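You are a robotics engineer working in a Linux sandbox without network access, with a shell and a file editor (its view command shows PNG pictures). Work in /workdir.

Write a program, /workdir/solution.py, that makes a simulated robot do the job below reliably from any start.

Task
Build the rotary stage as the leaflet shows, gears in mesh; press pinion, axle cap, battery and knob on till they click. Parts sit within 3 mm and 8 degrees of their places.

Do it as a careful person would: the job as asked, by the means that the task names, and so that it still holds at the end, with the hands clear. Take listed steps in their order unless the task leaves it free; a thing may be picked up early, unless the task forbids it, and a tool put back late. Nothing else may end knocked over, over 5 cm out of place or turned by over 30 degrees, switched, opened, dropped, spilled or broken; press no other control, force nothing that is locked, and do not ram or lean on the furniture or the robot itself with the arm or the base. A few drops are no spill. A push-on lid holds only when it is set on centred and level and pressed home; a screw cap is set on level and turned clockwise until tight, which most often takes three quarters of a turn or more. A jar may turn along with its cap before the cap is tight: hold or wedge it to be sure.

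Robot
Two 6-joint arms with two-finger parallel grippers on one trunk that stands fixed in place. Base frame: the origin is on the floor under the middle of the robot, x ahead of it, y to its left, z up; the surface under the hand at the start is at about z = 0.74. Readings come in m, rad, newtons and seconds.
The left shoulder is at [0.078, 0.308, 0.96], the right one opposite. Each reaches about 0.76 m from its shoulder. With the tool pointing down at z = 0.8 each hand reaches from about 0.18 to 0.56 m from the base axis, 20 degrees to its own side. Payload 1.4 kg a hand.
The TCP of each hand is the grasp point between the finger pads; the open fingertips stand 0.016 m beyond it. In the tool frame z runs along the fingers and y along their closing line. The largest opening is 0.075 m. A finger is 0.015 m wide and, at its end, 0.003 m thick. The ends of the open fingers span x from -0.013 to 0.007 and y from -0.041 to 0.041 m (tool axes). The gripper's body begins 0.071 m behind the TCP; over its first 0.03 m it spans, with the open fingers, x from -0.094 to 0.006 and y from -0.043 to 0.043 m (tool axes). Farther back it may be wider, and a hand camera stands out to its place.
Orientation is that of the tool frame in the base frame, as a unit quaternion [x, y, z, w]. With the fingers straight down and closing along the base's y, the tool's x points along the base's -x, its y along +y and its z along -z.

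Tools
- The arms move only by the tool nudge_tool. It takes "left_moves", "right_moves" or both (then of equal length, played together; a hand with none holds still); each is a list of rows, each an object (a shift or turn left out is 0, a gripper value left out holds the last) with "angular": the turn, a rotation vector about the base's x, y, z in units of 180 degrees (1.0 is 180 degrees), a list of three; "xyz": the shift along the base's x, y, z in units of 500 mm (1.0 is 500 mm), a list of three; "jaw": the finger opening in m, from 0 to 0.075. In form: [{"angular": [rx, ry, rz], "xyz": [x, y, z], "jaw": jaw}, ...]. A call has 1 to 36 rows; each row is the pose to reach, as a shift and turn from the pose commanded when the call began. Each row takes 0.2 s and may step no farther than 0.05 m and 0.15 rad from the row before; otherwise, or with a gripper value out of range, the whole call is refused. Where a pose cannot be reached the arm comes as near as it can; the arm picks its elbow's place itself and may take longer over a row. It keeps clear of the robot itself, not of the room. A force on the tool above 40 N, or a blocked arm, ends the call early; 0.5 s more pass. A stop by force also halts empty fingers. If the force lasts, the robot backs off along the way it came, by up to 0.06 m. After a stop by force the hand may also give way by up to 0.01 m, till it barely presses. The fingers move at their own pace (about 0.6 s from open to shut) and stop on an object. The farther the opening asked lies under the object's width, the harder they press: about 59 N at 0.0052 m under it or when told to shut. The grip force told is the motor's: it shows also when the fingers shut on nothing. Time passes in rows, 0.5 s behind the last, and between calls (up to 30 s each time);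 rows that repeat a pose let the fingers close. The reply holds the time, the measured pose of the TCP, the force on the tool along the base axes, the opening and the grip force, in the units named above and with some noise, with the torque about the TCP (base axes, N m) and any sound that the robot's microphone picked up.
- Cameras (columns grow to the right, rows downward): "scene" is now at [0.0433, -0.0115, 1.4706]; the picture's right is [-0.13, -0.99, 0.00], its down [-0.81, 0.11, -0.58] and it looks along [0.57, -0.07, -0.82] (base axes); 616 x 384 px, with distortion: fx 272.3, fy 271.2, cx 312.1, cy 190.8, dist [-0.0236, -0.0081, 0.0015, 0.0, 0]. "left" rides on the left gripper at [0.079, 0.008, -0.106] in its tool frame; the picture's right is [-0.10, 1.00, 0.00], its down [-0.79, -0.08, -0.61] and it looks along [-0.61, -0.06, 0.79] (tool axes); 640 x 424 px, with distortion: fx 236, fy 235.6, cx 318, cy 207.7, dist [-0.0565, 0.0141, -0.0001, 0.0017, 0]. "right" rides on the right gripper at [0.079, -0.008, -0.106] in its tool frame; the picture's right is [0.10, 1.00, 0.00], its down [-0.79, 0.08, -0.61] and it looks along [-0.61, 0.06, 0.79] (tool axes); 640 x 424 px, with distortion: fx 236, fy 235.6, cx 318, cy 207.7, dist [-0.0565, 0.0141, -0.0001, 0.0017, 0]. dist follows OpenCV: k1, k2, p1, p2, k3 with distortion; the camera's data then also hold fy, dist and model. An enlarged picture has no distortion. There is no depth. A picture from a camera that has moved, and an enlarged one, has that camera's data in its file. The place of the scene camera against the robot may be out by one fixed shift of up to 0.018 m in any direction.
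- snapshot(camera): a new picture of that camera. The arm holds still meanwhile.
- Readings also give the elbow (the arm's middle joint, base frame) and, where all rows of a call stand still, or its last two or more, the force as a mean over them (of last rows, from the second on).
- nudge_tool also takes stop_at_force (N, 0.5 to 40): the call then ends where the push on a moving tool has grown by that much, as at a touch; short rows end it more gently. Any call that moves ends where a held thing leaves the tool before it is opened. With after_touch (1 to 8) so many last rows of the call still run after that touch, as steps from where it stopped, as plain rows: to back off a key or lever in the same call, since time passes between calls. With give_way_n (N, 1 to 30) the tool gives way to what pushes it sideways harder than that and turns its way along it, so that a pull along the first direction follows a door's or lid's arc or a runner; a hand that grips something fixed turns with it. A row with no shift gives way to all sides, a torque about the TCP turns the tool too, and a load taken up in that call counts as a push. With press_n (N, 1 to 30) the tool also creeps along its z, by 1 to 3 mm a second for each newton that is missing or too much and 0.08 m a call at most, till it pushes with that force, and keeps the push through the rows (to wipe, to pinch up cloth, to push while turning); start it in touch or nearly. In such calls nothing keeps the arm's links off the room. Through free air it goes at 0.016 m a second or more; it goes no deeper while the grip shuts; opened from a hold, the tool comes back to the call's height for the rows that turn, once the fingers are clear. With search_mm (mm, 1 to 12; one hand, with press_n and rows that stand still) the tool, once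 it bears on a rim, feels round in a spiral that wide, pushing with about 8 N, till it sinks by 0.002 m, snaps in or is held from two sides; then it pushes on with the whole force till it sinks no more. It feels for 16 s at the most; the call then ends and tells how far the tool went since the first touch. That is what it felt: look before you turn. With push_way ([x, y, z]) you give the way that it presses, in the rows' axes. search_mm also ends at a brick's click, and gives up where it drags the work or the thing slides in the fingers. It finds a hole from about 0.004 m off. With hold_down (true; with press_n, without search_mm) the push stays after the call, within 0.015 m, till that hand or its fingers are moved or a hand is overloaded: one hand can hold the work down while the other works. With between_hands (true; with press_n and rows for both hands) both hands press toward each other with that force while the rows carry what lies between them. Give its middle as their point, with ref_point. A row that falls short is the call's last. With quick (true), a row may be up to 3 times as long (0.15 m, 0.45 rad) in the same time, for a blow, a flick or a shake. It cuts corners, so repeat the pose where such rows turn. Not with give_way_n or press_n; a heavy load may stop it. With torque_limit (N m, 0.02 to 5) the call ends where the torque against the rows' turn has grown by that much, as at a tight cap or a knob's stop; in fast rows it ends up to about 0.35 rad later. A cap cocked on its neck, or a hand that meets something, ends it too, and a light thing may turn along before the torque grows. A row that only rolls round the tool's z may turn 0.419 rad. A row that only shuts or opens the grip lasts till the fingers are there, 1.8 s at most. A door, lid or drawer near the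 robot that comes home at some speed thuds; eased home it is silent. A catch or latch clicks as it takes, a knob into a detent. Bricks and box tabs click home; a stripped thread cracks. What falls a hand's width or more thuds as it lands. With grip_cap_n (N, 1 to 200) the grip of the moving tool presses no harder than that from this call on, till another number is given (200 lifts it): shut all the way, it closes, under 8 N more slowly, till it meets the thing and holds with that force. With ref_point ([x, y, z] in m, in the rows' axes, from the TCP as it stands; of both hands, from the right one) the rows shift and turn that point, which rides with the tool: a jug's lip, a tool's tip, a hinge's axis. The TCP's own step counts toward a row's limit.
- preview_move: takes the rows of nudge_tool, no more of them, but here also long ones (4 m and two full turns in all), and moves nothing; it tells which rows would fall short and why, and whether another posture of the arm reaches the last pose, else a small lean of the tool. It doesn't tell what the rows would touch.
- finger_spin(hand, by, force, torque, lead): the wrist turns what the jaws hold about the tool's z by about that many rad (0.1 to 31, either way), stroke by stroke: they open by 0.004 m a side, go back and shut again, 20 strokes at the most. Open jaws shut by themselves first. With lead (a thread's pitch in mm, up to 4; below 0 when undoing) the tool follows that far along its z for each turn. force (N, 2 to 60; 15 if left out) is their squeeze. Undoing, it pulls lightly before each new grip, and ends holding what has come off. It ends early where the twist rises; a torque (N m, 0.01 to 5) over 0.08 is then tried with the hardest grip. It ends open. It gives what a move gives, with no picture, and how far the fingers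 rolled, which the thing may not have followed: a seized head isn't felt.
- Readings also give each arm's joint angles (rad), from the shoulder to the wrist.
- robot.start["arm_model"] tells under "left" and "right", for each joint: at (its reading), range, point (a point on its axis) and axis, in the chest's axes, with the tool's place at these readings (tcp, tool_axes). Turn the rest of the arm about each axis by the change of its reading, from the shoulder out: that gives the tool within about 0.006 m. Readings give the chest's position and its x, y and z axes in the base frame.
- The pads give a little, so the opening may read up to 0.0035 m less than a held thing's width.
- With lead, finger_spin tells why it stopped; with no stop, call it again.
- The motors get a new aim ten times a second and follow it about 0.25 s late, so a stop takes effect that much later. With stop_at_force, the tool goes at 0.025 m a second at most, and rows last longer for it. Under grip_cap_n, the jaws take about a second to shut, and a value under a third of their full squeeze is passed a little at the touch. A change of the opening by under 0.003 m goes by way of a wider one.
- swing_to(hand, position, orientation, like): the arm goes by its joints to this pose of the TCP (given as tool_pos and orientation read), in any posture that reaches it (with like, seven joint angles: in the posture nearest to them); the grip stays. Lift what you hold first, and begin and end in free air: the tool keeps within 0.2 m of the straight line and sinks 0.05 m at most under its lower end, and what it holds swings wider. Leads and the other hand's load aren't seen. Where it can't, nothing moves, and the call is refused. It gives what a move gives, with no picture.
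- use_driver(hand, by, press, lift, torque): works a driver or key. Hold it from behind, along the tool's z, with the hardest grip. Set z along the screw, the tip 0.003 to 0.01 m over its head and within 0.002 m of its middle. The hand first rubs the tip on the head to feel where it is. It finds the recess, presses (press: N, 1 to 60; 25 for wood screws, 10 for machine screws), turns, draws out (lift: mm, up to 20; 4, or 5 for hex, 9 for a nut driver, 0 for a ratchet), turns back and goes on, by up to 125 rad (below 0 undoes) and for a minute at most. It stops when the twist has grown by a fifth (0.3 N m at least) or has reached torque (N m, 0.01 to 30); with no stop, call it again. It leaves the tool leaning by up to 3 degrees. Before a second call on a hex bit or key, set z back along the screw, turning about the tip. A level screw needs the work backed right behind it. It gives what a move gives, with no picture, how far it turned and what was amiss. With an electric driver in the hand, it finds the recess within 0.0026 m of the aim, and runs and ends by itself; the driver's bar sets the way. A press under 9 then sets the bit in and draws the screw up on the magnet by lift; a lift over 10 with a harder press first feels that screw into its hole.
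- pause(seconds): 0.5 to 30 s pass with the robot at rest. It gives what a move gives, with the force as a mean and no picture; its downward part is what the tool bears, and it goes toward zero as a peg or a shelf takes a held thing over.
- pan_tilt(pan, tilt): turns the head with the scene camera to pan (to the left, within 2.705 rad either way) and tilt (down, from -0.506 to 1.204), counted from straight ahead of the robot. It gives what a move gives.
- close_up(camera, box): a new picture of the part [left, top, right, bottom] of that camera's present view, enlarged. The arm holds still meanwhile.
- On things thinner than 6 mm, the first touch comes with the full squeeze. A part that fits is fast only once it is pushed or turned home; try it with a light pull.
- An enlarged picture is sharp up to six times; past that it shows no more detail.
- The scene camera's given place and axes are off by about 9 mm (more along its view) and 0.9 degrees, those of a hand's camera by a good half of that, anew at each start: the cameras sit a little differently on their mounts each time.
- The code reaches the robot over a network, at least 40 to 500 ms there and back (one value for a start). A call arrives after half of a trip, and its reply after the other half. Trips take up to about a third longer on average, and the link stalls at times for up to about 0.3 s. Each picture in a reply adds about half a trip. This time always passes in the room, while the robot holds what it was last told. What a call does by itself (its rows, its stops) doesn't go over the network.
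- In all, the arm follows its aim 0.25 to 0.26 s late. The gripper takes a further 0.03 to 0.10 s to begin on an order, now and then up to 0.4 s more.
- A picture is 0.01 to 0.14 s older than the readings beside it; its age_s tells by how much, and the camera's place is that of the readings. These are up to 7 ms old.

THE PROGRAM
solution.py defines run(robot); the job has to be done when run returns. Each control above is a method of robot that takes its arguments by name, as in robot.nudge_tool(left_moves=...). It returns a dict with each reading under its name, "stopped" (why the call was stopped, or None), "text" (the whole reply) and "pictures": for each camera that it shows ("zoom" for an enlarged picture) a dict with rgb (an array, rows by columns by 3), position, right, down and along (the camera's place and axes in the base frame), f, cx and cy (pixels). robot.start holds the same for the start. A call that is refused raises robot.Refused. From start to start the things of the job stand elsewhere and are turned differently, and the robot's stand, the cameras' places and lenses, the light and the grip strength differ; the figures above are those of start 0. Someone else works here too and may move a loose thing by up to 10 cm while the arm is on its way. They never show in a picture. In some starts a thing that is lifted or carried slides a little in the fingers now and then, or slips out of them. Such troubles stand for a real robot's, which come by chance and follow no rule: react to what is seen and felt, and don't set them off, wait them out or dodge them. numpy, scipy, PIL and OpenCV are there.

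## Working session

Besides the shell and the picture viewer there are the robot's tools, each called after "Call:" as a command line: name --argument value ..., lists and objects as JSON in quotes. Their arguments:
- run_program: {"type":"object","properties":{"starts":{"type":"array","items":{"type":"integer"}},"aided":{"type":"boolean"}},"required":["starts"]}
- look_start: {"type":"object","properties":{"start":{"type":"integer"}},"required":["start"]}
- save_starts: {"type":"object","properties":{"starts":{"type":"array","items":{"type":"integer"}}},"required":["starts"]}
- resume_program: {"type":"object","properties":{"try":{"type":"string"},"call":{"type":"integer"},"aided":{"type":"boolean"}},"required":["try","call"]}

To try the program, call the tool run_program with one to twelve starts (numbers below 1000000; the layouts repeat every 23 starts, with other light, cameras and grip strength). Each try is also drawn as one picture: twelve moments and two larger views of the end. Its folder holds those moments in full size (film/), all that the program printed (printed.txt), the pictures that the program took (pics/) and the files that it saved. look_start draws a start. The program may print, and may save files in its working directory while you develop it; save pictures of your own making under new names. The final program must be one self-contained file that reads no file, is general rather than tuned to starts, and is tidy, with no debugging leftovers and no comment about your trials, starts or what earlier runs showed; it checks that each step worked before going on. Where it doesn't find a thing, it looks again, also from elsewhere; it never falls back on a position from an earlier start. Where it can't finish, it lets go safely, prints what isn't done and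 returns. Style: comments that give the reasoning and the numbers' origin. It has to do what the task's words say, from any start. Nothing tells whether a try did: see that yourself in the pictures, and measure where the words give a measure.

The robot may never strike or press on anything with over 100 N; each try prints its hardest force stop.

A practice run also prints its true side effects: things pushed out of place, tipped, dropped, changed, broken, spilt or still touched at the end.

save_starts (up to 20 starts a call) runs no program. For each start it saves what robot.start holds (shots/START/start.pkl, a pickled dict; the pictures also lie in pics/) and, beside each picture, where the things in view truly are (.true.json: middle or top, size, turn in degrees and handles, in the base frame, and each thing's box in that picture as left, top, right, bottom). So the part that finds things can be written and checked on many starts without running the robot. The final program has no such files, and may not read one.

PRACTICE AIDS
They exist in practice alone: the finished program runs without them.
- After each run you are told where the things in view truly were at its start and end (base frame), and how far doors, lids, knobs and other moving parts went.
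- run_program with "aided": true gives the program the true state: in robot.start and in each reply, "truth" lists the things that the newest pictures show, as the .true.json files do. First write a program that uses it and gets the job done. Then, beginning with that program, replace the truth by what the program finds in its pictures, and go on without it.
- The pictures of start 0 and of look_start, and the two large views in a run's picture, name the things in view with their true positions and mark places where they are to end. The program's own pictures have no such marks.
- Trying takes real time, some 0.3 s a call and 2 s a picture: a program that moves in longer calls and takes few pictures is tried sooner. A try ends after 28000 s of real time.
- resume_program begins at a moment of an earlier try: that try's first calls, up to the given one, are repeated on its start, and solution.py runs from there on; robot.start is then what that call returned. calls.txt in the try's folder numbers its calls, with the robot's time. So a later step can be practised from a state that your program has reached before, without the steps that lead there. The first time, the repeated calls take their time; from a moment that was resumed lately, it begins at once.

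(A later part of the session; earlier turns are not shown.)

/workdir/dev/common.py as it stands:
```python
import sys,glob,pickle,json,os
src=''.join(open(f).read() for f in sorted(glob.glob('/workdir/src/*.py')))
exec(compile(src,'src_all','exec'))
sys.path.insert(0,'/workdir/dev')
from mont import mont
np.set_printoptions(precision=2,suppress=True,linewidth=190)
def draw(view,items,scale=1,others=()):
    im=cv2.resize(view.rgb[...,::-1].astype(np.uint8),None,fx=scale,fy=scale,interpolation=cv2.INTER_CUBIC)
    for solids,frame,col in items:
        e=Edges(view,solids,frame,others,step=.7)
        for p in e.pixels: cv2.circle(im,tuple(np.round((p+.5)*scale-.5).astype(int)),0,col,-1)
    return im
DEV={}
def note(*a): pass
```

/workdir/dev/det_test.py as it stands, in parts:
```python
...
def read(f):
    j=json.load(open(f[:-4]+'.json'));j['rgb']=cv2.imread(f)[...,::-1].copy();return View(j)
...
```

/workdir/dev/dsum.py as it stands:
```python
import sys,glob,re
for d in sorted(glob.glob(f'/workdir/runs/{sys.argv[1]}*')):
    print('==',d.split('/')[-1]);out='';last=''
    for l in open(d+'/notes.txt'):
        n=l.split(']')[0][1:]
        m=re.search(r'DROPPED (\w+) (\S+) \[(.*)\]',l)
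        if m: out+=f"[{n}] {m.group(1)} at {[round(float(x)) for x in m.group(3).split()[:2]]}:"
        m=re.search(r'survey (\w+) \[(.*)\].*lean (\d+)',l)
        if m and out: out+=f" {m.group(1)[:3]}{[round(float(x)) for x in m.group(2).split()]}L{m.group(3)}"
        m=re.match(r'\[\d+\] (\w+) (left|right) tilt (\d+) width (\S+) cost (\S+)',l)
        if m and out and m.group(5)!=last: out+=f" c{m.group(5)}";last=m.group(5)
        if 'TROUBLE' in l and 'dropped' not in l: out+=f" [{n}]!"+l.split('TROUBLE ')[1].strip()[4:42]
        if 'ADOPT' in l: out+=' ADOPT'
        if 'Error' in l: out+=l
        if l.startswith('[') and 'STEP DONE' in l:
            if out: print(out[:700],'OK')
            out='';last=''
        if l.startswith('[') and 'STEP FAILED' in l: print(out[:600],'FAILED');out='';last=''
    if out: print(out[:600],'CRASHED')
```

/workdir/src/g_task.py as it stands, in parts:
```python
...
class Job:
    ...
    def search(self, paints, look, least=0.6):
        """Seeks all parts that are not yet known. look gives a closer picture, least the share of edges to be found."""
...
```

Call:
run_program --starts '[39,49,51,61]' --aided true

```text
start 39: the program ran to its end; ended at 983 s after 653 calls; force stops 0; side effects: none; picture: runs/038_start39/film.png
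truly, at the start (base frame, m): roller post middle [0.362, 0.188, 0.764], turned -1.0 degrees; roller post middle [0.371, 0.259, 0.764], turned -26.0 degrees; roller post middle [0.449, 0.51, 0.764], turned -85.0 degrees; brass bush middle [0.478, 0.435, 0.752], turned -91.0 degrees; gear motor middle [0.531, -0.011, 0.756], turned -73.0 degrees; yellow idler gear middle [0.669, 0.114, 0.745], turned -23.0 degrees; blue drive gear middle [0.63, -0.026, 0.752], turned -174.0 degrees; stage platter middle [0.607, 0.369, 0.759], turned -83.0 degrees; red pinion middle [0.444, -0.174, 0.749], turned -97.0 degrees; axle cap middle [0.391, -0.15, 0.746], turned 135.0 degrees; stage battery middle [0.451, -0.029, 0.752], turned 126.0 degrees; speed knob middle [0.589, -0.172, 0.748], turned -104.0 degrees; stage base middle [0.518, 0.145, 0.767], turned -90.0 degrees; beech test block middle [0.413, -0.595, 0.757], turned -85.0 degrees; platter rest middle [0.607, 0.369, 0.75], turned -93.0 degrees; bouillon box middle [0.513, -0.595, 0.756], turned -96.0 degrees
truly, at the end (base frame, m): roller post middle [0.588, 0.139, 0.776], turned 9.0 degrees; roller post middle [0.494, 0.211, 0.776], turned -121.0 degrees; roller post middle [0.466, 0.099, 0.776], turned 175.0 degrees; brass bush middle [0.518, 0.145, 0.764], turned -75.0 degrees; gear motor middle [0.516, 0.082, 0.768], turned -90.0 degrees; yellow idler gear middle [0.545, 0.098, 0.781], turned 31.0 degrees; blue drive gear middle [0.518, 0.145, 0.788], turned -167.0 degrees; stage platter middle [0.518, 0.146, 0.799], turned -90.0 degrees; red pinion middle [0.516, 0.082, 0.785], turned -54.0 degrees; axle cap middle [0.545, 0.098, 0.792], turned 130.0 degrees; stage battery middle [0.444, 0.173, 0.764],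 turned 90.0 degrees; speed knob middle [0.439, 0.066, 0.767], turned -83.0 degrees; beech test block middle [0.413, -0.595, 0.757], turned -85.0 degrees; bouillon box middle [0.513, -0.595, 0.756], turned -96.0 degrees; brown carton left bottom flap middle [0.423, -0.795, 0.748], turned to 0.0 degrees (shut 90.0, open 0.0); brown carton front bottom flap middle [0.419, -0.83, 0.742], turned to 0.0 degrees (shut 90.0, open 0.0)
truly, parts that move: brown carton left bottom flap turns from 90 (shut) to 0 (open) degrees: 0 at the start, 0 to 0 on the way, 0 at the end; brown carton front bottom flap turns from 90 (shut) to 0 (open) degrees: 0 at the start, 0 to 0 on the way, 0 at the end
the bush doesn't go into its seat; looking again
dropped; looking again
done

start 49: the program ran to its end; ended at 753 s after 485 calls; force stops 0; side effects: none; picture: runs/038_start49/film.png
truly, at the start (base frame, m): roller post middle [0.366, 0.209, 0.764], turned 36.0 degrees; roller post middle [0.35, 0.273, 0.764], turned -36.0 degrees; roller post middle [0.621, 0.089, 0.764], turned -165.0 degrees; brass bush middle [0.484, 0.376, 0.752], turned -75.0 degrees; gear motor middle [0.419, 0.168, 0.756], turned -141.0 degrees; yellow idler gear middle [0.336, -0.233, 0.745], turned -159.0 degrees; blue drive gear middle [0.633, -0.304, 0.752], turned -90.0 degrees; stage platter middle [0.558, 0.244, 0.759], turned -93.0 degrees; red pinion middle [0.484, -0.159, 0.749], turned 110.0 degrees; axle cap middle [0.378, -0.151, 0.746], turned 136.0 degrees; stage battery middle [0.63, -0.035, 0.752], turned 81.0 degrees; speed knob middle [0.49, -0.218, 0.748], turned 122.0 degrees; beech test block middle [0.363, -0.745, 0.757], turned -85.0 degrees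; bouillon box middle [0.463, -0.745, 0.756], turned -96.0 degrees
truly, at the end (base frame, m): roller post middle [0.538, -0.012, 0.776], turned 56.0 degrees; roller post middle [0.444, 0.061, 0.776], turned -26.0 degrees; roller post middle [0.416, -0.052, 0.776], turned 155.0 degrees; brass bush middle [0.468, -0.005, 0.764], turned 90.0 degrees; gear motor middle [0.466, -0.067, 0.768], turned -90.0 degrees; yellow idler gear middle [0.495, -0.052, 0.781], turned -120.0 degrees; blue drive gear middle [0.468, -0.005, 0.788], turned -104.0 degrees; stage platter middle [0.469, -0.006, 0.799], turned -90.0 degrees; red pinion middle [0.466, -0.067, 0.785], turned 162.0 degrees; axle cap middle [0.495, -0.052, 0.792], turned 5.0 degrees; stage battery middle [0.394, 0.023, 0.764], turned 90.0 degrees; speed knob middle [0.389, -0.084, 0.767], turned 41.0 degrees; beech test block middle [0.363, -0.745, 0.757], turned -85.0 degrees; bouillon box middle [0.463, -0.745, 0.756], turned -96.0 degrees
the right camera doesn't show the pinion where it was; looking again
dropped; looking again
done

start 51: the program ran to its end; ended at 725 s after 476 calls; force stops 0; side effects: none; picture: runs/038_start51/film.png
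truly, at the start (base frame, m): roller post middle [0.433, 0.255, 0.764], turned 151.0 degrees; roller post middle [0.436, 0.399, 0.764], turned 91.0 degrees; roller post middle [0.389, 0.182, 0.764], turned -22.0 degrees; brass bush middle [0.393, 0.299, 0.752], turned 139.0 degrees; gear motor middle [0.348, -0.08, 0.756], turned 18.0 degrees; yellow idler gear middle [0.669, -0.199, 0.745], turned -54.0 degrees; blue drive gear middle [0.5, -0.317, 0.752], turned 162.0 degrees; stage platter middle [0.585, 0.274, 0.759], turned -77.0 degrees; red pinion middle [0.397, -0.16, 0.749], turned -106.0 degrees; axle cap middle [0.642, -0.253, 0.746], turned -75.0 degrees; stage battery middle [0.747, -0.264, 0.752], turned 59.0 degrees; speed knob middle [0.587, -0.166, 0.748], turned 141.0 degrees; beech test block middle [0.413, -0.695, 0.757], turned -85.0 degrees; stage base middle [0.518, 0.045, 0.767], turned -90.0 degrees; bouillon box middle [0.513, -0.695, 0.756], turned -96.0 degrees; platter rest middle [0.585, 0.274, 0.75], turned -87.0 degrees
truly, at the end (base frame, m): roller post middle [0.466, -0.002, 0.776], turned -90.0 degrees; roller post middle [0.495, 0.111, 0.776], turned -146.0 degrees; roller post middle [0.588, 0.039, 0.776], turned 38.0 degrees; brass bush middle [0.518, 0.045, 0.764], turned -172.0 degrees; gear motor middle [0.516, -0.017, 0.768], turned -90.0 degrees; yellow idler gear middle [0.546, -0.002, 0.781], turned -60.0 degrees; blue drive gear middle [0.518, 0.045, 0.788], turned -120.0 degrees; stage platter middle [0.519, 0.045, 0.799], turned -90.0 degrees; red pinion middle [0.516, -0.017, 0.785], turned -54.0 degrees; axle cap middle [0.545, -0.002, 0.792], turned -54.0 degrees; stage battery middle [0.444, 0.073, 0.764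], turned 90.0 degrees; speed knob middle [0.439, -0.034, 0.767], turned 113.0 degrees; beech test block middle [0.413, -0.695, 0.757], turned -85.0 degrees; bouillon box middle [0.513, -0.695, 0.756], turned -96.0 degrees
truly, parts that move: brown carton left bottom flap turns from 90 (shut) to 0 (open) degrees: 0 at the start, 0 to 0 on the way, 0 at the end
dropped; looking again
done

start 61: the program ran to its end; ended at 711 s after 464 calls; force stops 0; side effects: none; picture: runs/038_start61/film.png
truly, at the start (base frame, m): roller post middle [0.256, 0.546, 0.764], turned 14.0 degrees; roller post middle [0.359, 0.518, 0.764], turned 150.0 degrees; roller post middle [0.278, 0.271, 0.764], turned 81.0 degrees; brass bush middle [0.305, 0.566, 0.752], turned 161.0 degrees; gear motor middle [0.602, 0.344, 0.756], turned 116.0 degrees; yellow idler gear middle [0.3, 0.045, 0.745], turned -86.0 degrees; blue drive gear middle [0.445, -0.123, 0.752], turned 91.0 degrees; stage platter middle [0.506, 0.496, 0.759], turned -69.0 degrees; red pinion middle [0.432, 0.008, 0.749], turned -144.0 degrees; axle cap middle [0.639, 0.005, 0.746], turned -54.0 degrees; stage battery middle [0.596, 0.162, 0.752], turned 67.0 degrees; speed knob middle [0.331, 0.404, 0.748], turned -37.0 degrees; stage base middle [0.418, 0.245, 0.767], turned -90.0 degrees; platter rest middle [0.506, 0.496, 0.75], turned -79.0 degrees
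truly, at the end (base frame, m): roller post middle [0.394, 0.31, 0.776], turned -127.0 degrees; roller post middle [0.366, 0.199, 0.776], turned 0.0 degrees; roller post middle [0.488, 0.239, 0.776], turned -79.0 degrees; brass bush middle [0.418, 0.245, 0.764], turned 22.0 degrees; gear motor middle [0.415, 0.183, 0.768], turned 90.0 degrees; yellow idler gear middle [0.445, 0.198, 0.781], turned -120.0 degrees; blue drive gear middle [0.418, 0.245, 0.788], turned 44.0 degrees; stage platter middle [0.418, 0.245, 0.799], turned -90.0 degrees; red pinion middle [0.415, 0.183, 0.785], turned -163.0 degrees; stage battery middle [0.344, 0.273, 0.764], turned 90.0 degrees; speed knob middle [0.339, 0.166, 0.767], turned 173.0 degrees; beech test block middle [0.313, -0.495, 0.757], turned -85.0 degrees; brown carton left bottom flap middle [0.323, -0.695, 0.748], turned to 0.0 degrees (shut 90.0, open 0.0); bouillon box middle [0.413, -0.495, 0.756], turned -96.0 degrees; brown carton front bottom flap middle [0.319, -0.73, 0.742], turned to 0.0 degrees (shut 90.0, open 0.0); brown carton left wall middle [0.408, -0.695, 0.748], turned to 2.0 degrees (shut 90.0, open 0.0)
truly, parts that move: brown carton left bottom flap turns from 90 (shut) to 0 (open) degrees: 0 at the start, 0 to 0 on the way, 0 at the end; brown carton front bottom flap turns from 90 (shut) to 0 (open) degrees: 0 at the start, 0 to 0 on the way, 0 at the end; brown carton left wall turns from 90 (shut) to 0 (open) degrees: 2 at the start, 2 to 2 on the way, 2 at the end
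the left camera doesn't show the motor where it was; looking again
the left arm was stopped on its way: stopped in row 8 (left hand): the held thing left the tool; the commanded pose is now the measured one; looking again
done
```

```bash
cd /workdir; python3 dev/dsum.py 038 2>&1 | cut -c1-400; python3 dev/summ.py 038 2>&1 | cut -c1-250 | head -40
```

```text
== 038_start39
 [233]!bush doesn't go into its seat stopped  c0.6 OK
[613] platter at [-78, 29]: pla[-104, 61, 9]L15 c2.4 OK
== 038_start49
 [117]!right camera doesn't show the pinion w pin[218, -54, -12]L0 c0.1 OK
[447] platter at [-26, 13]: pla[-118, 67, 0]L7 c2.2 OK
== 038_start51
[439] platter at [-27, 13]: pla[-109, 60, 2]L9 c2.7 OK
== 038_start61
 [67]!left camera doesn't show the motor whe mot[-26, 133, -13]L0 c0.5 OK
 [427]!left arm was stopped on its way: stopp c0.1 OK
== 038_start39 [652] done
   [54]    !! nudge_tool stopped in row 3 (left hand): the force on the tool changed by as much as was asked; the commanded pose now lies on the row's line, as far along as the tool got
   [56]    !! nudge_tool stopped in row 4 (left hand): the force on the tool changed by as much as was asked; the commanded pose now lies on the row's line, as far along as the tool got
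   [58]    !! nudge_tool stopped in row 3 (left hand): the force on the tool changed by as much as was asked; the commanded pose now lies on the row's line, as far along as the tool got
   [60]    !! nudge_tool stopped in row 4 (left hand): the force on the tool changed by as much as was asked; the commanded pose now lies on the row's line, as far along as the tool got
   [62]    !! nudge_tool stopped in row 4 (left hand): the force on the tool changed by as much as was asked; the commanded pose now lies on the row's line, as far along as the tool got
   [64]    !! nudge_tool stopped in row 3 (left hand): the force on the tool changed by as much as was asked; the commanded pose now lies on the row's line, as far along as the tool got
   [66]    !! nudge_tool stopped in row 4 (left hand): the force on the tool changed by as much as was asked; the commanded pose now lies on the row's line, as far along as the tool got
   [68]    !! nudge_tool stopped in row 3 (left hand): the force on the tool changed by as much as was asked; the commanded pose now lies on the row's line, as far along as the tool got
   [70]    !! nudge_tool stopped in row 3 (left hand): the force on the tool changed by as much as was asked; the commanded pose now lies on the row's line, as far along as the tool got
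   [72]    !! nudge_tool stopped in row 3 (left hand): the force on the tool changed by as much as was asked; the commanded pose now lies on the row's line, as far along as the tool got
   [74]    !! nudge_tool stopped in row 3 (left hand): the force on the tool changed by as much as was asked; the commanded pose now lies on the row's line, as far along as the tool got
   [76]    !! nudge_tool stopped in row 3 (left hand): the force on the tool changed by as much as was asked; the commanded pose now lies on the row's line, as far along as the tool got
   [78]    !! nudge_tool stopped in row 4 (left hand): the force on the tool changed by as much as was asked; the commanded pose now lies on the row's line, as far along as the tool got
   [80]    !! nudge_tool stopped in row 3 (left hand): the force on the tool changed by as much as was asked; the commanded pose now lies on the row's line, as far along as the tool got
   [91]    !! nudge_tool stopped in row 4 (left hand): the force on the tool changed by as much as was asked; the commanded pose now lies on the row's line, as far along as the tool got
   [93]    !! nudge_tool stopped in row 5 (left hand): the force on the tool changed by as much as was asked; the commanded pose now lies on the row's line, as far along as the tool got
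   [95]    !! nudge_tool stopped in row 4 (left hand): the force on the tool changed by as much as was asked; the commanded pose now lies on the row's line, as far along as the tool got
   [97]    !! nudge_tool stopped in row 4 (left hand): the force on the tool changed by as much as was asked; the commanded pose now lies on the row's line, as far along as the tool got
   [99]    !! nudge_tool stopped in row 4 (left hand): the force on the tool changed by as much as was asked; the commanded pose now lies on the row's line, as far along as the tool got
   [101]    !! nudge_tool stopped in row 4 (left hand): the force on the tool changed by as much as was asked; the commanded pose now lies on the row's line, as far along as the tool got
   [103]    !! nudge_tool stopped in row 4 (left hand): the force on the tool changed by as much as was asked; the commanded pose now lies on the row's line, as far along as the tool got
   [105]    !! nudge_tool stopped in row 4 (left hand): the force on the tool changed by as much as was asked; the commanded pose now lies on the row's line, as far along as the tool got
   [107]    !! nudge_tool stopped in row 4 (left hand): the force on the tool changed by as much as was asked; the commanded pose now lies on the row's line, as far along as the tool got
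   [109]    !! nudge_tool stopped in row 4 (left hand): the force on the tool changed by as much as was asked; the commanded pose now lies on the row's line, as far along as the tool got
   [111]    !! nudge_tool stopped in row 4 (left hand): the force on the tool changed by as much as was asked; the commanded pose now lies on the row's line, as far along as the tool got
   [113]    !! nudge_tool stopped in row 3 (left hand): the force on the tool changed by as much as was asked; the commanded pose now lies on the row's line, as far along as the tool got
   [115]    !! nudge_tool stopped in row 4 (left hand): the force on the tool changed by as much as was asked; the commanded pose now lies on the row's line, as far along as the tool got
   [117]    !! nudge_tool stopped in row 4 (left hand): the force on the tool changed by as much as was asked; the commanded pose now lies on the row's line, as far along as the tool got
   [130]    !! nudge_tool stopped in row 4 (left hand): the force on the tool changed by as much as was asked; the commanded pose now lies on the row's line, as far along as the tool got
   [132]    !! nudge_tool stopped in row 3 (left hand): the force on the tool changed by as much as was asked; the commanded pose now lies on the row's line, as far along as the tool got
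   [134]    !! nudge_tool stopped in row 4 (left hand): the force on the tool changed by as much as was asked; the commanded pose now lies on the row's line, as far along as the tool got
   [136]    !! nudge_tool stopped in row 3 (left hand): the force on the tool changed by as much as was asked; the commanded pose now lies on the row's line, as far along as the tool got
   [138]    !! nudge_tool stopped in row 4 (left hand): the force on the tool changed by as much as was asked; the commanded pose now lies on the row's line, as far along as the tool got
   [140]    !! nudge_tool stopped in row 3 (left hand): the force on the tool changed by as much as was asked; the commanded pose now lies on the row's line, as far along as the tool got
   [142]    !! nudge_tool stopped in row 4 (left hand): the force on the tool changed by as much as was asked; the commanded pose now lies on the row's line, as far along as the tool got
   [144]    !! nudge_tool stopped in row 4 (left hand): the force on the tool changed by as much as was asked; the commanded pose now lies on the row's line, as far along as the tool got
   [146]    !! nudge_tool stopped in row 3 (left hand): the force on the tool changed by as much as was asked; the commanded pose now lies on the row's line, as far along as the tool got
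   [148]    !! nudge_tool stopped in row 4 (left hand): the force on the tool changed by as much as was asked; the commanded pose now lies on the row's line, as far along as the tool got
   [150]    !! nudge_tool stopped in row 3 (left hand): the force on the tool changed by as much as was asked; the commanded pose now lies on the row's line, as far along as the tool got
```

```bash
cd /workdir && ls runs/038_start39 | head; grep -n -v '!!' runs/038_start39/notes.txt | sed -n '1,75p' | cut -c1-230
```

```text
calls.txt
film
film.png
log.pkl
notes.txt
pics
printed.txt
solution.py
1:[4] base [0.46, 0.44, 0.47, 0.98]
2:[8]   survey platter [-224.7   89.5    8.6] yaw 7 lean 0
3:[8]   survey gear [171.4 112.9 -12.3] yaw 6 lean 0
4:[8]   survey battery [174.4 -66.3 -12.3] yaw 36 lean 0
5:[8]   survey idler [ 31.  152.3 -12.1] yaw -8 lean 0
6:[8]   survey pinion [319.5 -74.  -12.3] yaw 0 lean 0
7:[8]   survey post [-366.3  -68.4  -12.6] yaw 0 lean 0
8:[8]   survey post [ -43.8 -156.1  -12.4] yaw 0 lean 0
9:[8]   survey post [-115.1 -147.1  -12.4] yaw 0 lean 0
10:[8]   survey knob [317.4  71.9 -12.1] yaw 0 lean 0
11:[8]   survey bush [-290.7  -39.6  -12.2] yaw 0 lean 0
12:[8]   survey cap [ 295.6 -126.6  -12.2] yaw 0 lean 0
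13:[8]   survey motor [155.9  13.1 -11.8] yaw 18 lean 0
14:[18] left taught 4 [  4.8 -29.9  10.3  -0.2  -0.8  -0.1  -3.4   0.9  -1.9   0.    0.    0.    0.2   0.    0.    0.2  -0.2   0. ] mount [-1.6 -0.6  0.8]
15:[30] right taught 4 [ -0.6 -10.1   5.8   0.   -1.1   0.5   1.   -0.9   1.4   0.   -0.    0.1   0.2   0.    0.   -0.4   0.1   0. ] mount [-7.   0.4  5.6]
16:[30] bush left tilt 0 width 18 cost 0.6 goal [0. 0. 0.] lean 0 angles [ 13.3  59.7  51.6  72.8  -0.9 -51.4]
17:[35]   locate bush 0.92 moved [ 1.  -0.8 -1.4] yaw -0.0 lean 1
18:[37]   locate bush 0.96 moved [-0.1  0.   1.8] yaw -0.0 lean 1
19:[39]   locate bush 0.96 moved [-0.1 -0.1  0.5] yaw -0.0 lean 1
20:[39]   miss [ 0.2 -0.1 -0.2] push 0.9
21:[40]   gripped 16.8 34.5
22:[44]   load 0.76 slid [-1.9 -0.6 10.3] turn [-0.2  9.7  0. ] views 1
23:[45]   at [ 0.1  0.3 51.7] turn [ 4.9  8.4 -0.2] F [0.1 0.1 1. ] w 16.7  
24:[45]       truth-est [-2.1  1.7  5.3] tilt 1 yaw -85.0
25:[47]   at [-3.1  0.  44.3] turn [0.2 0.6 0.1] F [-0.9 -0.2  0.4] w 16.7  
26:[47]       truth-est [-3.9  3.   3.7] tilt 8 yaw -85.0
27:[49]   at [-1.5  0.5 40.5] turn [ 0.   0.2 -0.1] F [-1.7 -0.4  1. ] w 16.7  
28:[49]       truth-est [-4.5  2.5  3.5] tilt 9 yaw -85.0
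29:[51]   at [-0.1  0.4 37.6] turn [ 0.  -0.4 -0.1] F [-4.4  0.7 -0.6] w 16.7  
30:[51]       truth-est [-4.9  2.6  3.4] tilt 9 yaw -85.0
31:[53]   at [-0.7  0.5 32.3] turn [-0.1 -0.2 -0.1] F [-5.   1.5 -0.1] w 16.7  
32:[53]       truth-est [-4.3  2.5  3.7] tilt 9 yaw -85.0
34:[55]   at [-0.7  0.6 31.1] turn [ 0.  -0.2  0. ] F [2.1 0.  2.3] w 16.7  stopped in row 3 (left hand): the force on the tool changed by as much as was asked; the commanded pose now lies on the row's line, as far along as the to
35:[55]       truth-est [-4.3  2.4  2.9] tilt 9 yaw -85.0
37:[57]   at [-1.3 -0.2 31.4] turn [ 0.  -0.2  0. ] F [-5.7  0.3  1.4] w 16.7  stopped in row 4 (left hand): the force on the tool changed by as much as was asked; the commanded pose now lies on the row's line, as far along as the
38:[57]       truth-est [-4.7  3.2  3.6] tilt 10 yaw -86.0
40:[59]   at [-1.4  0.  31. ] turn [ 0.1 -0.1  0.1] F [-0.5  0.3  0.8] w 16.7  stopped in row 3 (left hand): the force on the tool changed by as much as was asked; the commanded pose now lies on the row's line, as far along as the
41:[59]       truth-est [-4.6  3.   3. ] tilt 10 yaw -86.0
43:[61]   at [-1.5 -0.2 31.5] turn [ 0.1 -0.1  0.1] F [-2.6  0.9  1. ] w 16.7  stopped in row 4 (left hand): the force on the tool changed by as much as was asked; the commanded pose now lies on the row's line, as far along as the
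44:[61]       truth-est [-4.5  3.2  3.5] tilt 10 yaw -86.0
46:[63]   at [-1.3  0.5 30.9] turn [ 0.1 -0.1  0. ] F [-6.4  1.3 -0.6] w 16.7  stopped in row 4 (left hand): the force on the tool changed by as much as was asked; the commanded pose now lies on the row's line, as far along as the
47:[63]       truth-est [-4.7  2.5  3.1] tilt 10 yaw -86.0
49:[65]   at [-1.5  0.1 31.4] turn [ 0.  -0.   0.1] F [-4.7  2.1  0.9] w 16.7  stopped in row 3 (left hand): the force on the tool changed by as much as was asked; the commanded pose now lies on the row's line, as far along as the
50:[65]       truth-est [-4.5  2.9  3.6] tilt 10 yaw -86.0
52:[67]   at [-1.3  0.8 30.8] turn [ 0.1 -0.1  0.1] F [-4.9  1.4  1.3] w 16.5  stopped in row 4 (left hand): the force on the tool changed by as much as was asked; the commanded pose now lies on the row's line, as far along as the
53:[67]       truth-est [-4.7  2.2  3.2] tilt 10 yaw -86.0
55:[69]   at [-1.4  0.7 30.7] turn [0.1 0.  0.1] F [-7.2  1.4  0.2] w 16.5  stopped in row 3 (left hand): the force on the tool changed by as much as was asked; the commanded pose now lies on the row's line, as far along as the to
56:[69]       truth-est [-4.6  2.3  3.3] tilt 11 yaw -87.0
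58:[71]   at [-1.4  0.7 30.7] turn [0.1 0.  0.1] F [-8.1  3.   0.3] w 16.5  stopped in row 3 (left hand): the force on the tool changed by as much as was asked; the commanded pose now lies on the row's line, as far along as the to
59:[71]       truth-est [-4.6  2.3  3.3] tilt 11 yaw -87.0
61:[73]   at [-1.4  0.8 30.7] turn [0.1 0.  0.1] F [-6.7  2.3 -0.6] w 16.5  stopped in row 3 (left hand): the force on the tool changed by as much as was asked; the commanded pose now lies on the row's line, as far along as the to
62:[73]       truth-est [-4.6  3.2  3.3] tilt 11 yaw -87.0
64:[75]   at [-1.7  0.1 31. ] turn [0.  0.  0.1] F [-3.7  2.3  0.5] w 16.5  stopped in row 3 (left hand): the force on the tool changed by as much as was asked; the commanded pose now lies on the row's line, as far along as the to
65:[75]       truth-est [-4.3  2.9  3. ] tilt 11 yaw -87.0
67:[77]   at [-1.6  0.4 30.8] turn [ 0.1 -0.   0.1] F [-4.6  1.4  0. ] w 16.5  stopped in row 3 (left hand): the force on the tool changed by as much as was asked; the commanded pose now lies on the row's line, as far along as the
68:[77]       truth-est [-4.4  2.6  3.2] tilt 11 yaw -87.0
70:[79]   at [-1.5  0.7 30.7] turn [ 0.1 -0.   0.1] F [-5.8  2.2  1. ] w 16.5  stopped in row 4 (left hand): the force on the tool changed by as much as was asked; the commanded pose now lies on the row's line, as far along as the
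71:[79]       truth-est [-4.5  2.3  3.3] tilt 11 yaw -87.0
73:[83]   load 0.76 slid [-1.6 -0.   1.8] turn [-0.3 -0.4  0. ] views 1
74:[84]   at [ 0.3  0.6 58.1] turn [ 0.1 -0.5  0.1] F [-1.1 -0.4 -1.1] w 16.5  
75:[84]       truth-est [-6.3  3.4  4.9] tilt 11 yaw -87.0
76:[86]   at [ 0.3  0.3 48.7] turn [ 0.1 -0.5  0. ] F [-0.9  1.2  1.1] w 16.5  
77:[86]       truth-est [-6.3  3.7  4.3] tilt 11 yaw -87.0
78:[88]   at [-0.3 -0.1 40.3] turn [-0.  -0.3  0. ] F [-1.4  0.9  1.3] w 16.5  
79:[88]       truth-est [-5.7  4.1  4.7] tilt 11 yaw -87.0
80:[90]   at [-0.8 -0.7 30.1] turn [-0.3 -0.1  0. ] F [-5.3  1.2 -0.2] w 16.5  
81:[90]       truth-est [-6.2  3.7  4.9] tilt 11 yaw -87.0
83:[92]   at [-0.6  0.1 29.1] turn [-0.1 -0.1  0. ] F [0.2 0.4 1.7] w 16.5  stopped in row 4 (left hand): the force on the tool changed by as much as was asked; the commanded pose now lies on the row's line, as far along as the to
84:[92]       truth-est [-5.4  3.9  4.9] tilt 11 yaw -87.0
86:[94]   at [-0.7  0.2 29. ] turn [-0.1 -0.   0.1] F [0.7 0.1 1.5] w 16.5  stopped in row 5 (left hand): the force on the tool changed by as much as was asked; the commanded pose now lies on the row's line, as far along as the to
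87:[94]       truth-est [-5.3  3.8  5. ] tilt 11 yaw -88.0
89:[96]   at [-1.1 -0.2 29.1] turn [-0.2  0.   0.2] F [-6.4  2.1  0.8] w 16.3  stopped in row 4 (left hand): the force on the tool changed by as much as was asked; the commanded pose now lies on the row's line, as far along as the
90:[96]       truth-est [-5.9  3.2  4.9] tilt 12 yaw -88.0
92:[98]   at [-0.9  0.4 28.9] turn [-0.1  0.   0.1] F [-7.3  2.2 -0.3] w 16.3  stopped in row 4 (left hand): the force on the tool changed by as much as was asked; the commanded pose now lies on the row's line, as far along as the
93:[98]       truth-est [-6.1  3.6  4.1] tilt 12 yaw -88.0
```

```bash
cd /workdir/dev && python3 show.py 038_start39 3 600 39 44 83; grep -n -v '!!' ../runs/038_start39/notes.txt | grep -n 'load\|TROUBLE\|bush left\|bush right\|survey bush\|locate bush' | head -20 | cut -c1-200
```

```text
11:11:[8]   survey bush [-290.7  -39.6  -12.2] yaw 0 lean 0
16:16:[30] bush left tilt 0 width 18 cost 0.6 goal [0. 0. 0.] lean 0 angles [ 13.3  59.7  51.6  72.8  -0.9 -51.4]
17:17:[35]   locate bush 0.92 moved [ 1.  -0.8 -1.4] yaw -0.0 lean 1
18:18:[37]   locate bush 0.96 moved [-0.1  0.   1.8] yaw -0.0 lean 1
19:19:[39]   locate bush 0.96 moved [-0.1 -0.1  0.5] yaw -0.0 lean 1
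22:22:[44]   load 0.76 slid [-1.9 -0.6 10.3] turn [-0.2  9.7  0. ] views 1
59:73:[83]   load 0.76 slid [-1.6 -0.   1.8] turn [-0.3 -0.4  0. ] views 1
94:122:[120]   load 0.73 slid [-1.2 -0.   1.3] turn [-0.1 -0.6  0. ] views 1
131:173:[159]   load 0.72 slid [-0.4 -0.   0.5] turn [-0.1 -0.4  0. ] views 1
166:220:[197]   load 0.78 slid [-0.3  0.   0.2] turn [-0.2 -0.4  0. ] views 1
203:271:[233] TROUBLE the bush doesn't go into its seat stopped in row 3 (left hand): the force on the tool changed by as much as was asked; the commanded pose now lies on the row's line, as far along
204:272:[238]   load 0.70 slid [-0.3 -0.  -0.4] turn [ 0.3 -1.1 -0.1] views 2
205:273:[258] bush left tilt 0 width 18 cost 0.6 goal [0. 0. 0.] lean 0 angles [21.3 61.5 47.9 74.5 -1.  40.6]
206:274:[260]   locate bush 0.89 moved [-2.5 -1.  -0.2] yaw -0.0 lean 0
207:275:[262]   locate bush 0.95 moved [-1.4 -0.3  0.6] yaw -0.0 lean 1
208:276:[264]   locate bush 0.98 moved [-0.1 -0.1  0.3] yaw 0.0 lean 1
211:279:[268]   load 0.86 slid [-0.  -0.1 -0.2] turn [0.2 0.4 0. ] views 1
231:299:[299]   load 0.94 slid [ 0.6 -0.2 -0.8] turn [ 0.2 -0.7  0.1] views 1
253:321:[332]   load 0.90 slid [-0.6  0.2  0.1] turn [ 0.6 -0.3 -0.4] views 1
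272:341:[362]   load 0.87 slid [-0.8 -0.2  0.2] turn [ 0.2 -0.1 -0.2] views 1
```

View /workdir/pics/m.png

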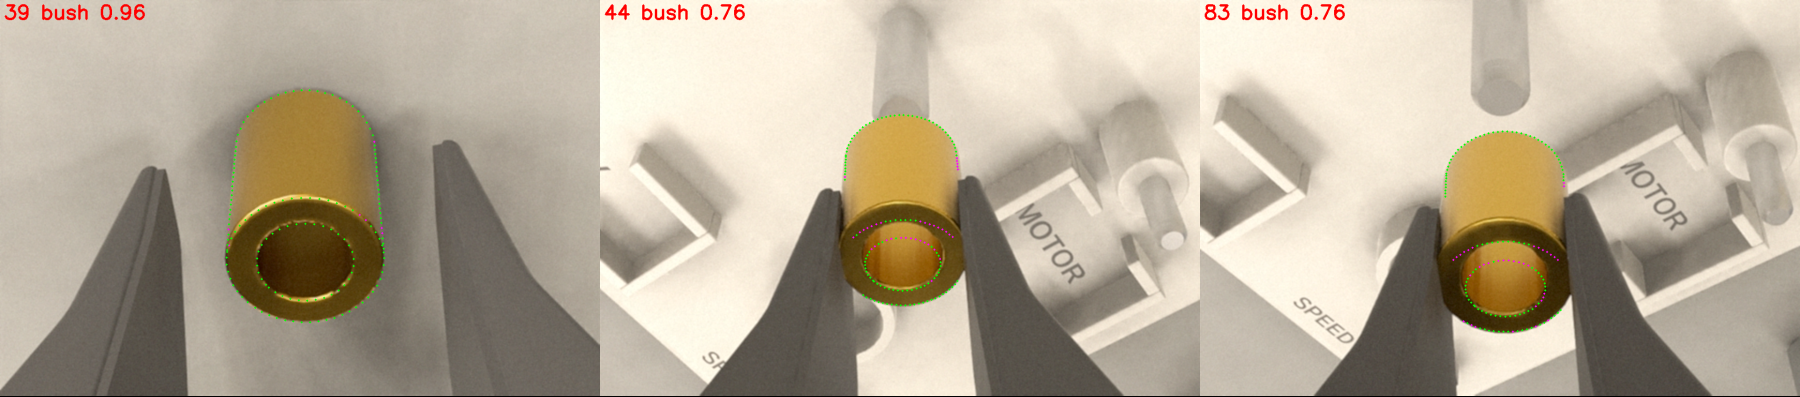

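```bash
cd /workdir && grep -l loads.pkl dev/*.py; cat > /tmp/s.py <<'E'
import re,glob,numpy as np
rows=[]
for f in sorted(glob.glob('/workdir/runs/0[23]*/notes.txt')):
    L=open(f).read().split('\n');name=None
    for i,l in enumerate(L):
        m=re.match(r'\[\d+\] (\w+) (left|right) tilt',l)
        if m: name=m.group(1)
        m=re.match(r'\[(\d+)\]   load ([\d.]+) slid \[(.*?)\] turn \[(.*?)\](?: views (\d))?',l)
        if m:
            s=np.array(m.group(3).split(),float);t=np.array(m.group(4).split(),float)
            te=[re.search(r'truth-est \[(.*?)\] tilt (\d+)',x) for x in L[i+1:i+6]];te=[x for x in te if x]
            e=np.array(te[-1].group(1).split(),float) if te else np.zeros(3)
            rows.append((f.split('/')[3],int(m.group(1)),name,float(m.group(2)),s,t,m.group(5),e,te[-1].group(2) if te else None))
print(len(rows))
for r in rows:
    if r[0]>='027' and (np.linalg.norm(r[4])>3 or np.linalg.norm(r[5])>4): print(*r)
sh=np.array([r[3] for r in rows if r[0]>='027']);print(len(sh),np.percentile(sh,[1,5,10,25,50]))
for n in set(r[2] for r in rows):
    sh=np.array([r[3] for r in rows if r[0]>='027' and r[2]==n]);print(n,len(sh),np.percentile(sh,[1,5,10,25,50]).round(2))
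E
python3 /tmp/s.py | cut -c1-170
```

```text
dev/t32.py
dev/t33.py
418
028_start92 68 platter 0.88 [ 4.2 -0.2  4.6] [-0.2 -1.3 -0.1] 2 [0. 0. 0.] None
029_start87 43 bush 0.84 [-2.9  0.5  3.5] [ 0.2  3.3 -0.2] 1 [ 2.5 -6.6  2. ] 3
029_start87 554 post 0.84 [-2.3  0.1  2.5] [-0.  -4.2 -0.2] 1 [-1.2 -1.2 -0.8] 2
029_start87 586 post 0.84 [  7.5  -0.6 -22.3] [ 0.3 39.2 -1.1] 2 [ 1.4 14.  -6.8] 40
029_start87 644 post 0.9 [-1.4  0.2  2.9] [ 0.1 -3.3 -0.1] 2 [-1.4 -2.  -0. ] 3
035_start78 136 motor 0.91 [ 3.4 -0.2 -5.9] [-0.1 -4.3 -0.5] 1 [0. 0. 0.] None
035_start78 226 pinion 0.83 [-0.4  0.   0.4] [-1.7 -0.3 -6.1] 1 [ 0.5 -0.5  0. ] 0
035_start78 415 gear 0.95 [-1.7  0.6  3.1] [-3.7 -8.2 -3.9] 1 [ 0.3  0.4 -1.3] 1
036_start68 227 gear 0.82 [-1.4  0.1 -0.4] [3.5 0.  3.5] 1 [-0.6  0.  -1.5] 0
037_start73 436 cap 1.0 [ 1.1  0.1 -2.6] [ 0.4 -4.9 -0.4] 1 [ 1.9 -0.6 -1.3] 1
037_start73 506 gear 0.95 [ 1.2  0.  -0.1] [ 0.  -0.   5.5] 1 [ 0.2  0.  -0.6] 1
037_start76 648 battery 0.78 [ 0.2 -0.3  3.5] [ 0.3 -0.5  0. ] 1 [-0.8  0.4 -2.9] 3
037_start76 783 platter 0.92 [-0.6  0.4  3.3] [ -4.8 -24.6   1.6] 2 [ -0.3   0.2 -42.8] 26
037_start83 345 cap 0.97 [ 4.   0.4 -1.1] [-0.3 -3.5  0.4] 1 [-0.9  0.7 -0.3] 1
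037_start83 909 knob 0.95 [-2.9  0.6  4.7] [ 0.3  0.6 -0.3] 1 [0. 0. 0.] None
038_start39 44 bush 0.76 [-1.9 -0.6 10.3] [-0.2  9.7  0. ] 1 [-3.9  3.   3.7] 8
038_start39 393 cap 0.97 [ 2.3 -0.2  3.5] [ 0.1 -1.1 -0. ] 1 [ 0.  -0.4 -0.5] 0
415 [0.71 0.76 0.8  0.88 0.94]
pinion 33 [0.77 0.8  0.81 0.84 0.89]
knob 39 [0.86 0.89 0.91 0.94 0.96]
battery 28 [0.73 0.77 0.79 0.84 0.9 ]
bush 55 [0.71 0.75 0.79 0.88 0.96]
cap 42 [0.64 0.86 0.89 0.94 1.  ]
idler 32 [0.86 0.87 0.87 0.89 0.94]
gear 31 [0.24 0.5  0.77 0.94 0.95]
post 96 [0.72 0.74 0.76 0.81 0.9 ]
motor 34 [0.9  0.91 0.91 0.93 0.95]
platter 25 [0.82 0.87 0.89 0.92 0.93]
```

```bash
cd /workdir/dev && cat t32.py t33.py; sed -n 1,60p tail0.py
```

```text
"""dataset of see_load pictures with truth"""
from show import *
import re
NAMES={'roller post':'post','brass bush':'bush','gear motor':'motor','yellow idler gear':'idler','blue drive gear':'gear','stage platter':'platter','red pinion':'pinion','axle cap':'cap','stage battery':'battery','speed knob':'knob'}
out=[]
for dd in sorted(glob.glob('/workdir/runs/0*')):
    run=os.path.basename(dd)
    if int(run[:3])<int(sys.argv[1]) or run[:3] in('024','025','026','027','028') or not os.path.exists(dd+'/log.pkl'): continue
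    d,L=load(run);notes=open(d+'/notes.txt').read().split('\n')
    if L.get('W') is None: continue
    s=L['log'][0][2];mount={}
    for l in notes:
        m=re.match(r'\[\d+\] (left|right) taught.*mount \[(.*)\]',l)
        if m:
            side=m.group(1);reading=pose(1000*np.array(s[side+'_tool_pos']),Rotation.from_quat(s[side+'_orientation']).as_matrix())
            mount[side]=inverse(reading)@camera_pose(s['pictures'][side]);mount[side][:3,3]+=np.array(m.group(2).split(),float)
    fresh=False;tilt=0
    for i,l in enumerate(notes):
        m=re.match(r'\[\d+\] \w+ (left|right) tilt (\d+)',l)
        if m: tilt=int(m.group(2))
        if 'gripped' in l: fresh=True
        m=re.match(r'\[(\d+)\]   load .*views (\d)',l)
        if m and fresh:
            fresh=False;n=int(m.group(1));F=[f for f in L['fits'] if f['n']==n and f['kind']!='base']
            if m.group(2)!='1' or not F or F[0]['kind']=='platter' or L['log'][n+1][0]!='close_up' or n+1 not in L['cams'] or 'truth' not in L['log'][n+1][2]: continue
            f=F[0];cam=L['cams'][n+1];side=L['log'][n][1]['camera'];kind=KINDS[f['kind']]
            T=[t for t in L['log'][n+1][2]['truth'] if NAMES.get(t['name'])==f['kind']]
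            if not T: continue
            est=carry(cam@f['frame'],kind.middle);t=min(T,key=lambda t:np.linalg.norm(carry(L['W'],1e3*np.array(t['centre']))-est))
            w=next(r[side+'_grip_width'] for _,_,r in L['log'][n::-1] if side+'_grip_width' in r)
            out.append(dict(run=run,n=n,kind=f['kind'],tilt=tilt,pic=view_of(d,n),cam=cam,prior=f['prior'],fit=f['frame'],eye=mount[side],opening=1e3*w,centre=carry(L['W'],1e3*np.array(t['centre'])),ttilt=t['tilt'],foot=1e3*t['foot_top_z'][0]-752))
pickle.dump(out,open('loads.pkl','wb'));print(len(out))
from common import *
D=pickle.load(open('loads.pkl','rb'))
def err(s,frame):
    k=KINDS[s['kind']];F=s['cam']@frame;c=carry(F,UP*k.height/2);e=c-s['centre']
    los=unit((c-s['cam'][:3,3])*(1,1,0));return np.array([e@los,e@np.cross(UP,los),e[2],lean(F)-s['ttilt']])
def table(frames):
    for kind in KINDS:
        for lo,hi in ((-1,30),(30,99)):
            E=np.array([err(s,f) for s,f in zip(D,frames) if s['kind']==kind and lo<s['tilt']<=hi])
            if len(E): print(f"{kind:8s}{hi:3d} n={len(E):2d} mean",E.mean(0).round(1),'sd',E.std(0).round(1),'max',np.abs(E-E.mean(0)*(0,0,1,0)).max(0).round(1))
if __name__=='__main__':
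    print('prior');table([s['prior'] for s in D]);print('fit');table([s['fit'] for s in D])


# ---- development only
import pickle, traceback, time
np.set_printoptions(precision=1, suppress=True, linewidth=200)
NAMES={'roller post':'post','brass bush':'bush','gear motor':'motor','yellow idler gear':'idler','blue drive gear':'gear','stage platter':'platter','red pinion':'pinion','axle cap':'cap','stage battery':'battery','speed knob':'knob'}
DEV=dict(n=0,log=[],truth={},notes=open('notes.txt','w'),W=None,reply=None)
def note(*a):
    if a!=('',): print(f"[{DEV['n']}]",*a,file=DEV['notes'],flush=True)
def extra(r):
    keys=('t:','left_','right_','chest','head pan','left joints','right joints','stops so far','truth')
    return ' / '.join(l for l in r['text'].split('\n') if l and not l.startswith(keys))[:200]
def true_of(name,at):
    c=[t for t in DEV.get('seen',[]) if NAMES.get(t['name'])==name]
    if c and DEV['W'] is not None:
        return min(c,key=lambda t:np.linalg.norm(carry(DEV['W'],1e3*np.array(t['centre']))-at))
def truth_note(job,part,now):
    t=true_of(part.kind.name,now[:3,3])
    if t:
        p=carry(DEV['W'],1e3*np.array(t['centre']));p[2]=1e3*t['foot_top_z'][0]-752+9*(part.kind.name=='platter')
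        note('      truth-est',p-now[:3,3],'tilt',t['tilt'],'yaw',round(wrap(t['yaw']+heading(DEV['W'][:3,0])),1))
def survey_note(job):
    now=[(p.kind.name,p.frame) for p in job.parts if not p.seated];old=DEV.get('old')
    for n,f in now:
        if old is None or min([np.linalg.norm(f[:3,3]-g[:3,3]) for m,g in old if m==n],default=99)>8: note('  survey',n,f[:3,3],'yaw',round(heading(f[:3,0])),'lean',round(lean(f)))
    DEV['old']=now;dump()
class Spy:
    def __init__(s,robot): s.robot=robot;s.start=robot.start;s.Refused=robot.Refused;DEV['log'].append(('start',{},s.slim(robot.start)))
    def slim(s,r): return {k:({c:{a:b for a,b in p.items() if a!='rgb'} for c,p in v.items()} if k=='pictures' else v) for k,v in r.items() if k!='text'}
    def __getattr__(s,name):
        def call(**k):
            if DEV['n']>DEV.get('cap',800): raise RuntimeError('call cap')
            r=getattr(s.robot,name)(**k);DEV['n']+=1;DEV['log'].append((name,k,s.slim(r)))
            if r.get('pictures') and 'truth' in r: DEV['seen']=r['truth']
            if r.get('heard') or r.get('stopped') or any('out of reach' in key for key in r): note('   !!',name,extra(r))
            return r
        return call
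def spy(robot):
    for t in robot.start.get('truth',[]):
        if t['name']=='stage base': DEV['W']=inverse(upright(t['centre'][0]*1e3,t['centre'][1]*1e3,752,t['yaw']))
    return Spy(robot)
_fit=Fit.__init__
def _keep(self,views,solids,prior,weights,pivot,reaches,others=(),begin=None,step=1.5):
    _fit(self,views,solids,prior,weights,pivot,reaches,others,begin,step)
    if hasattr(self,'marks'):
        DEV.setdefault('fits',[]).append(dict(n=getattr(views[0],'n',DEV['n']),frame=self.frame,prior=prior,share=self.share,found=self.found,pts=carry(self.frame,self.marks[:,:3]).astype(np.float32),good=self.good,kind=next((k for k,v in SHAPES.items() if v is solids),'base' if solids[0] is BASE[0] else 'other')))
Fit.__init__=_keep
_view=View.__init__
def _v(self,p):
    for v in DEV.get('live',[]): DEV['cams'][v.n]=v.camera
    _view(self,p);self.n=DEV['n'];DEV['live']=DEV.get('live',[])[-4:]+[self];DEV.setdefault('cams',{})[self.n]=self.camera
View.__init__=_v
def dump(): pickle.dump(dict(log=DEV['log'],fits=DEV.get('fits',[]),cams={**DEV.get('cams',{}),**{v.n:v.camera for v in DEV.get('live',[])}},W=DEV['W'],plans=DEV.get('plans')),open('log.pkl','wb'))
_run=run
def run(robot):
    try: _run(robot)
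    except Exception:
        note(traceback.format_exc());print(traceback.format_exc()[-600:])
    dump()
```

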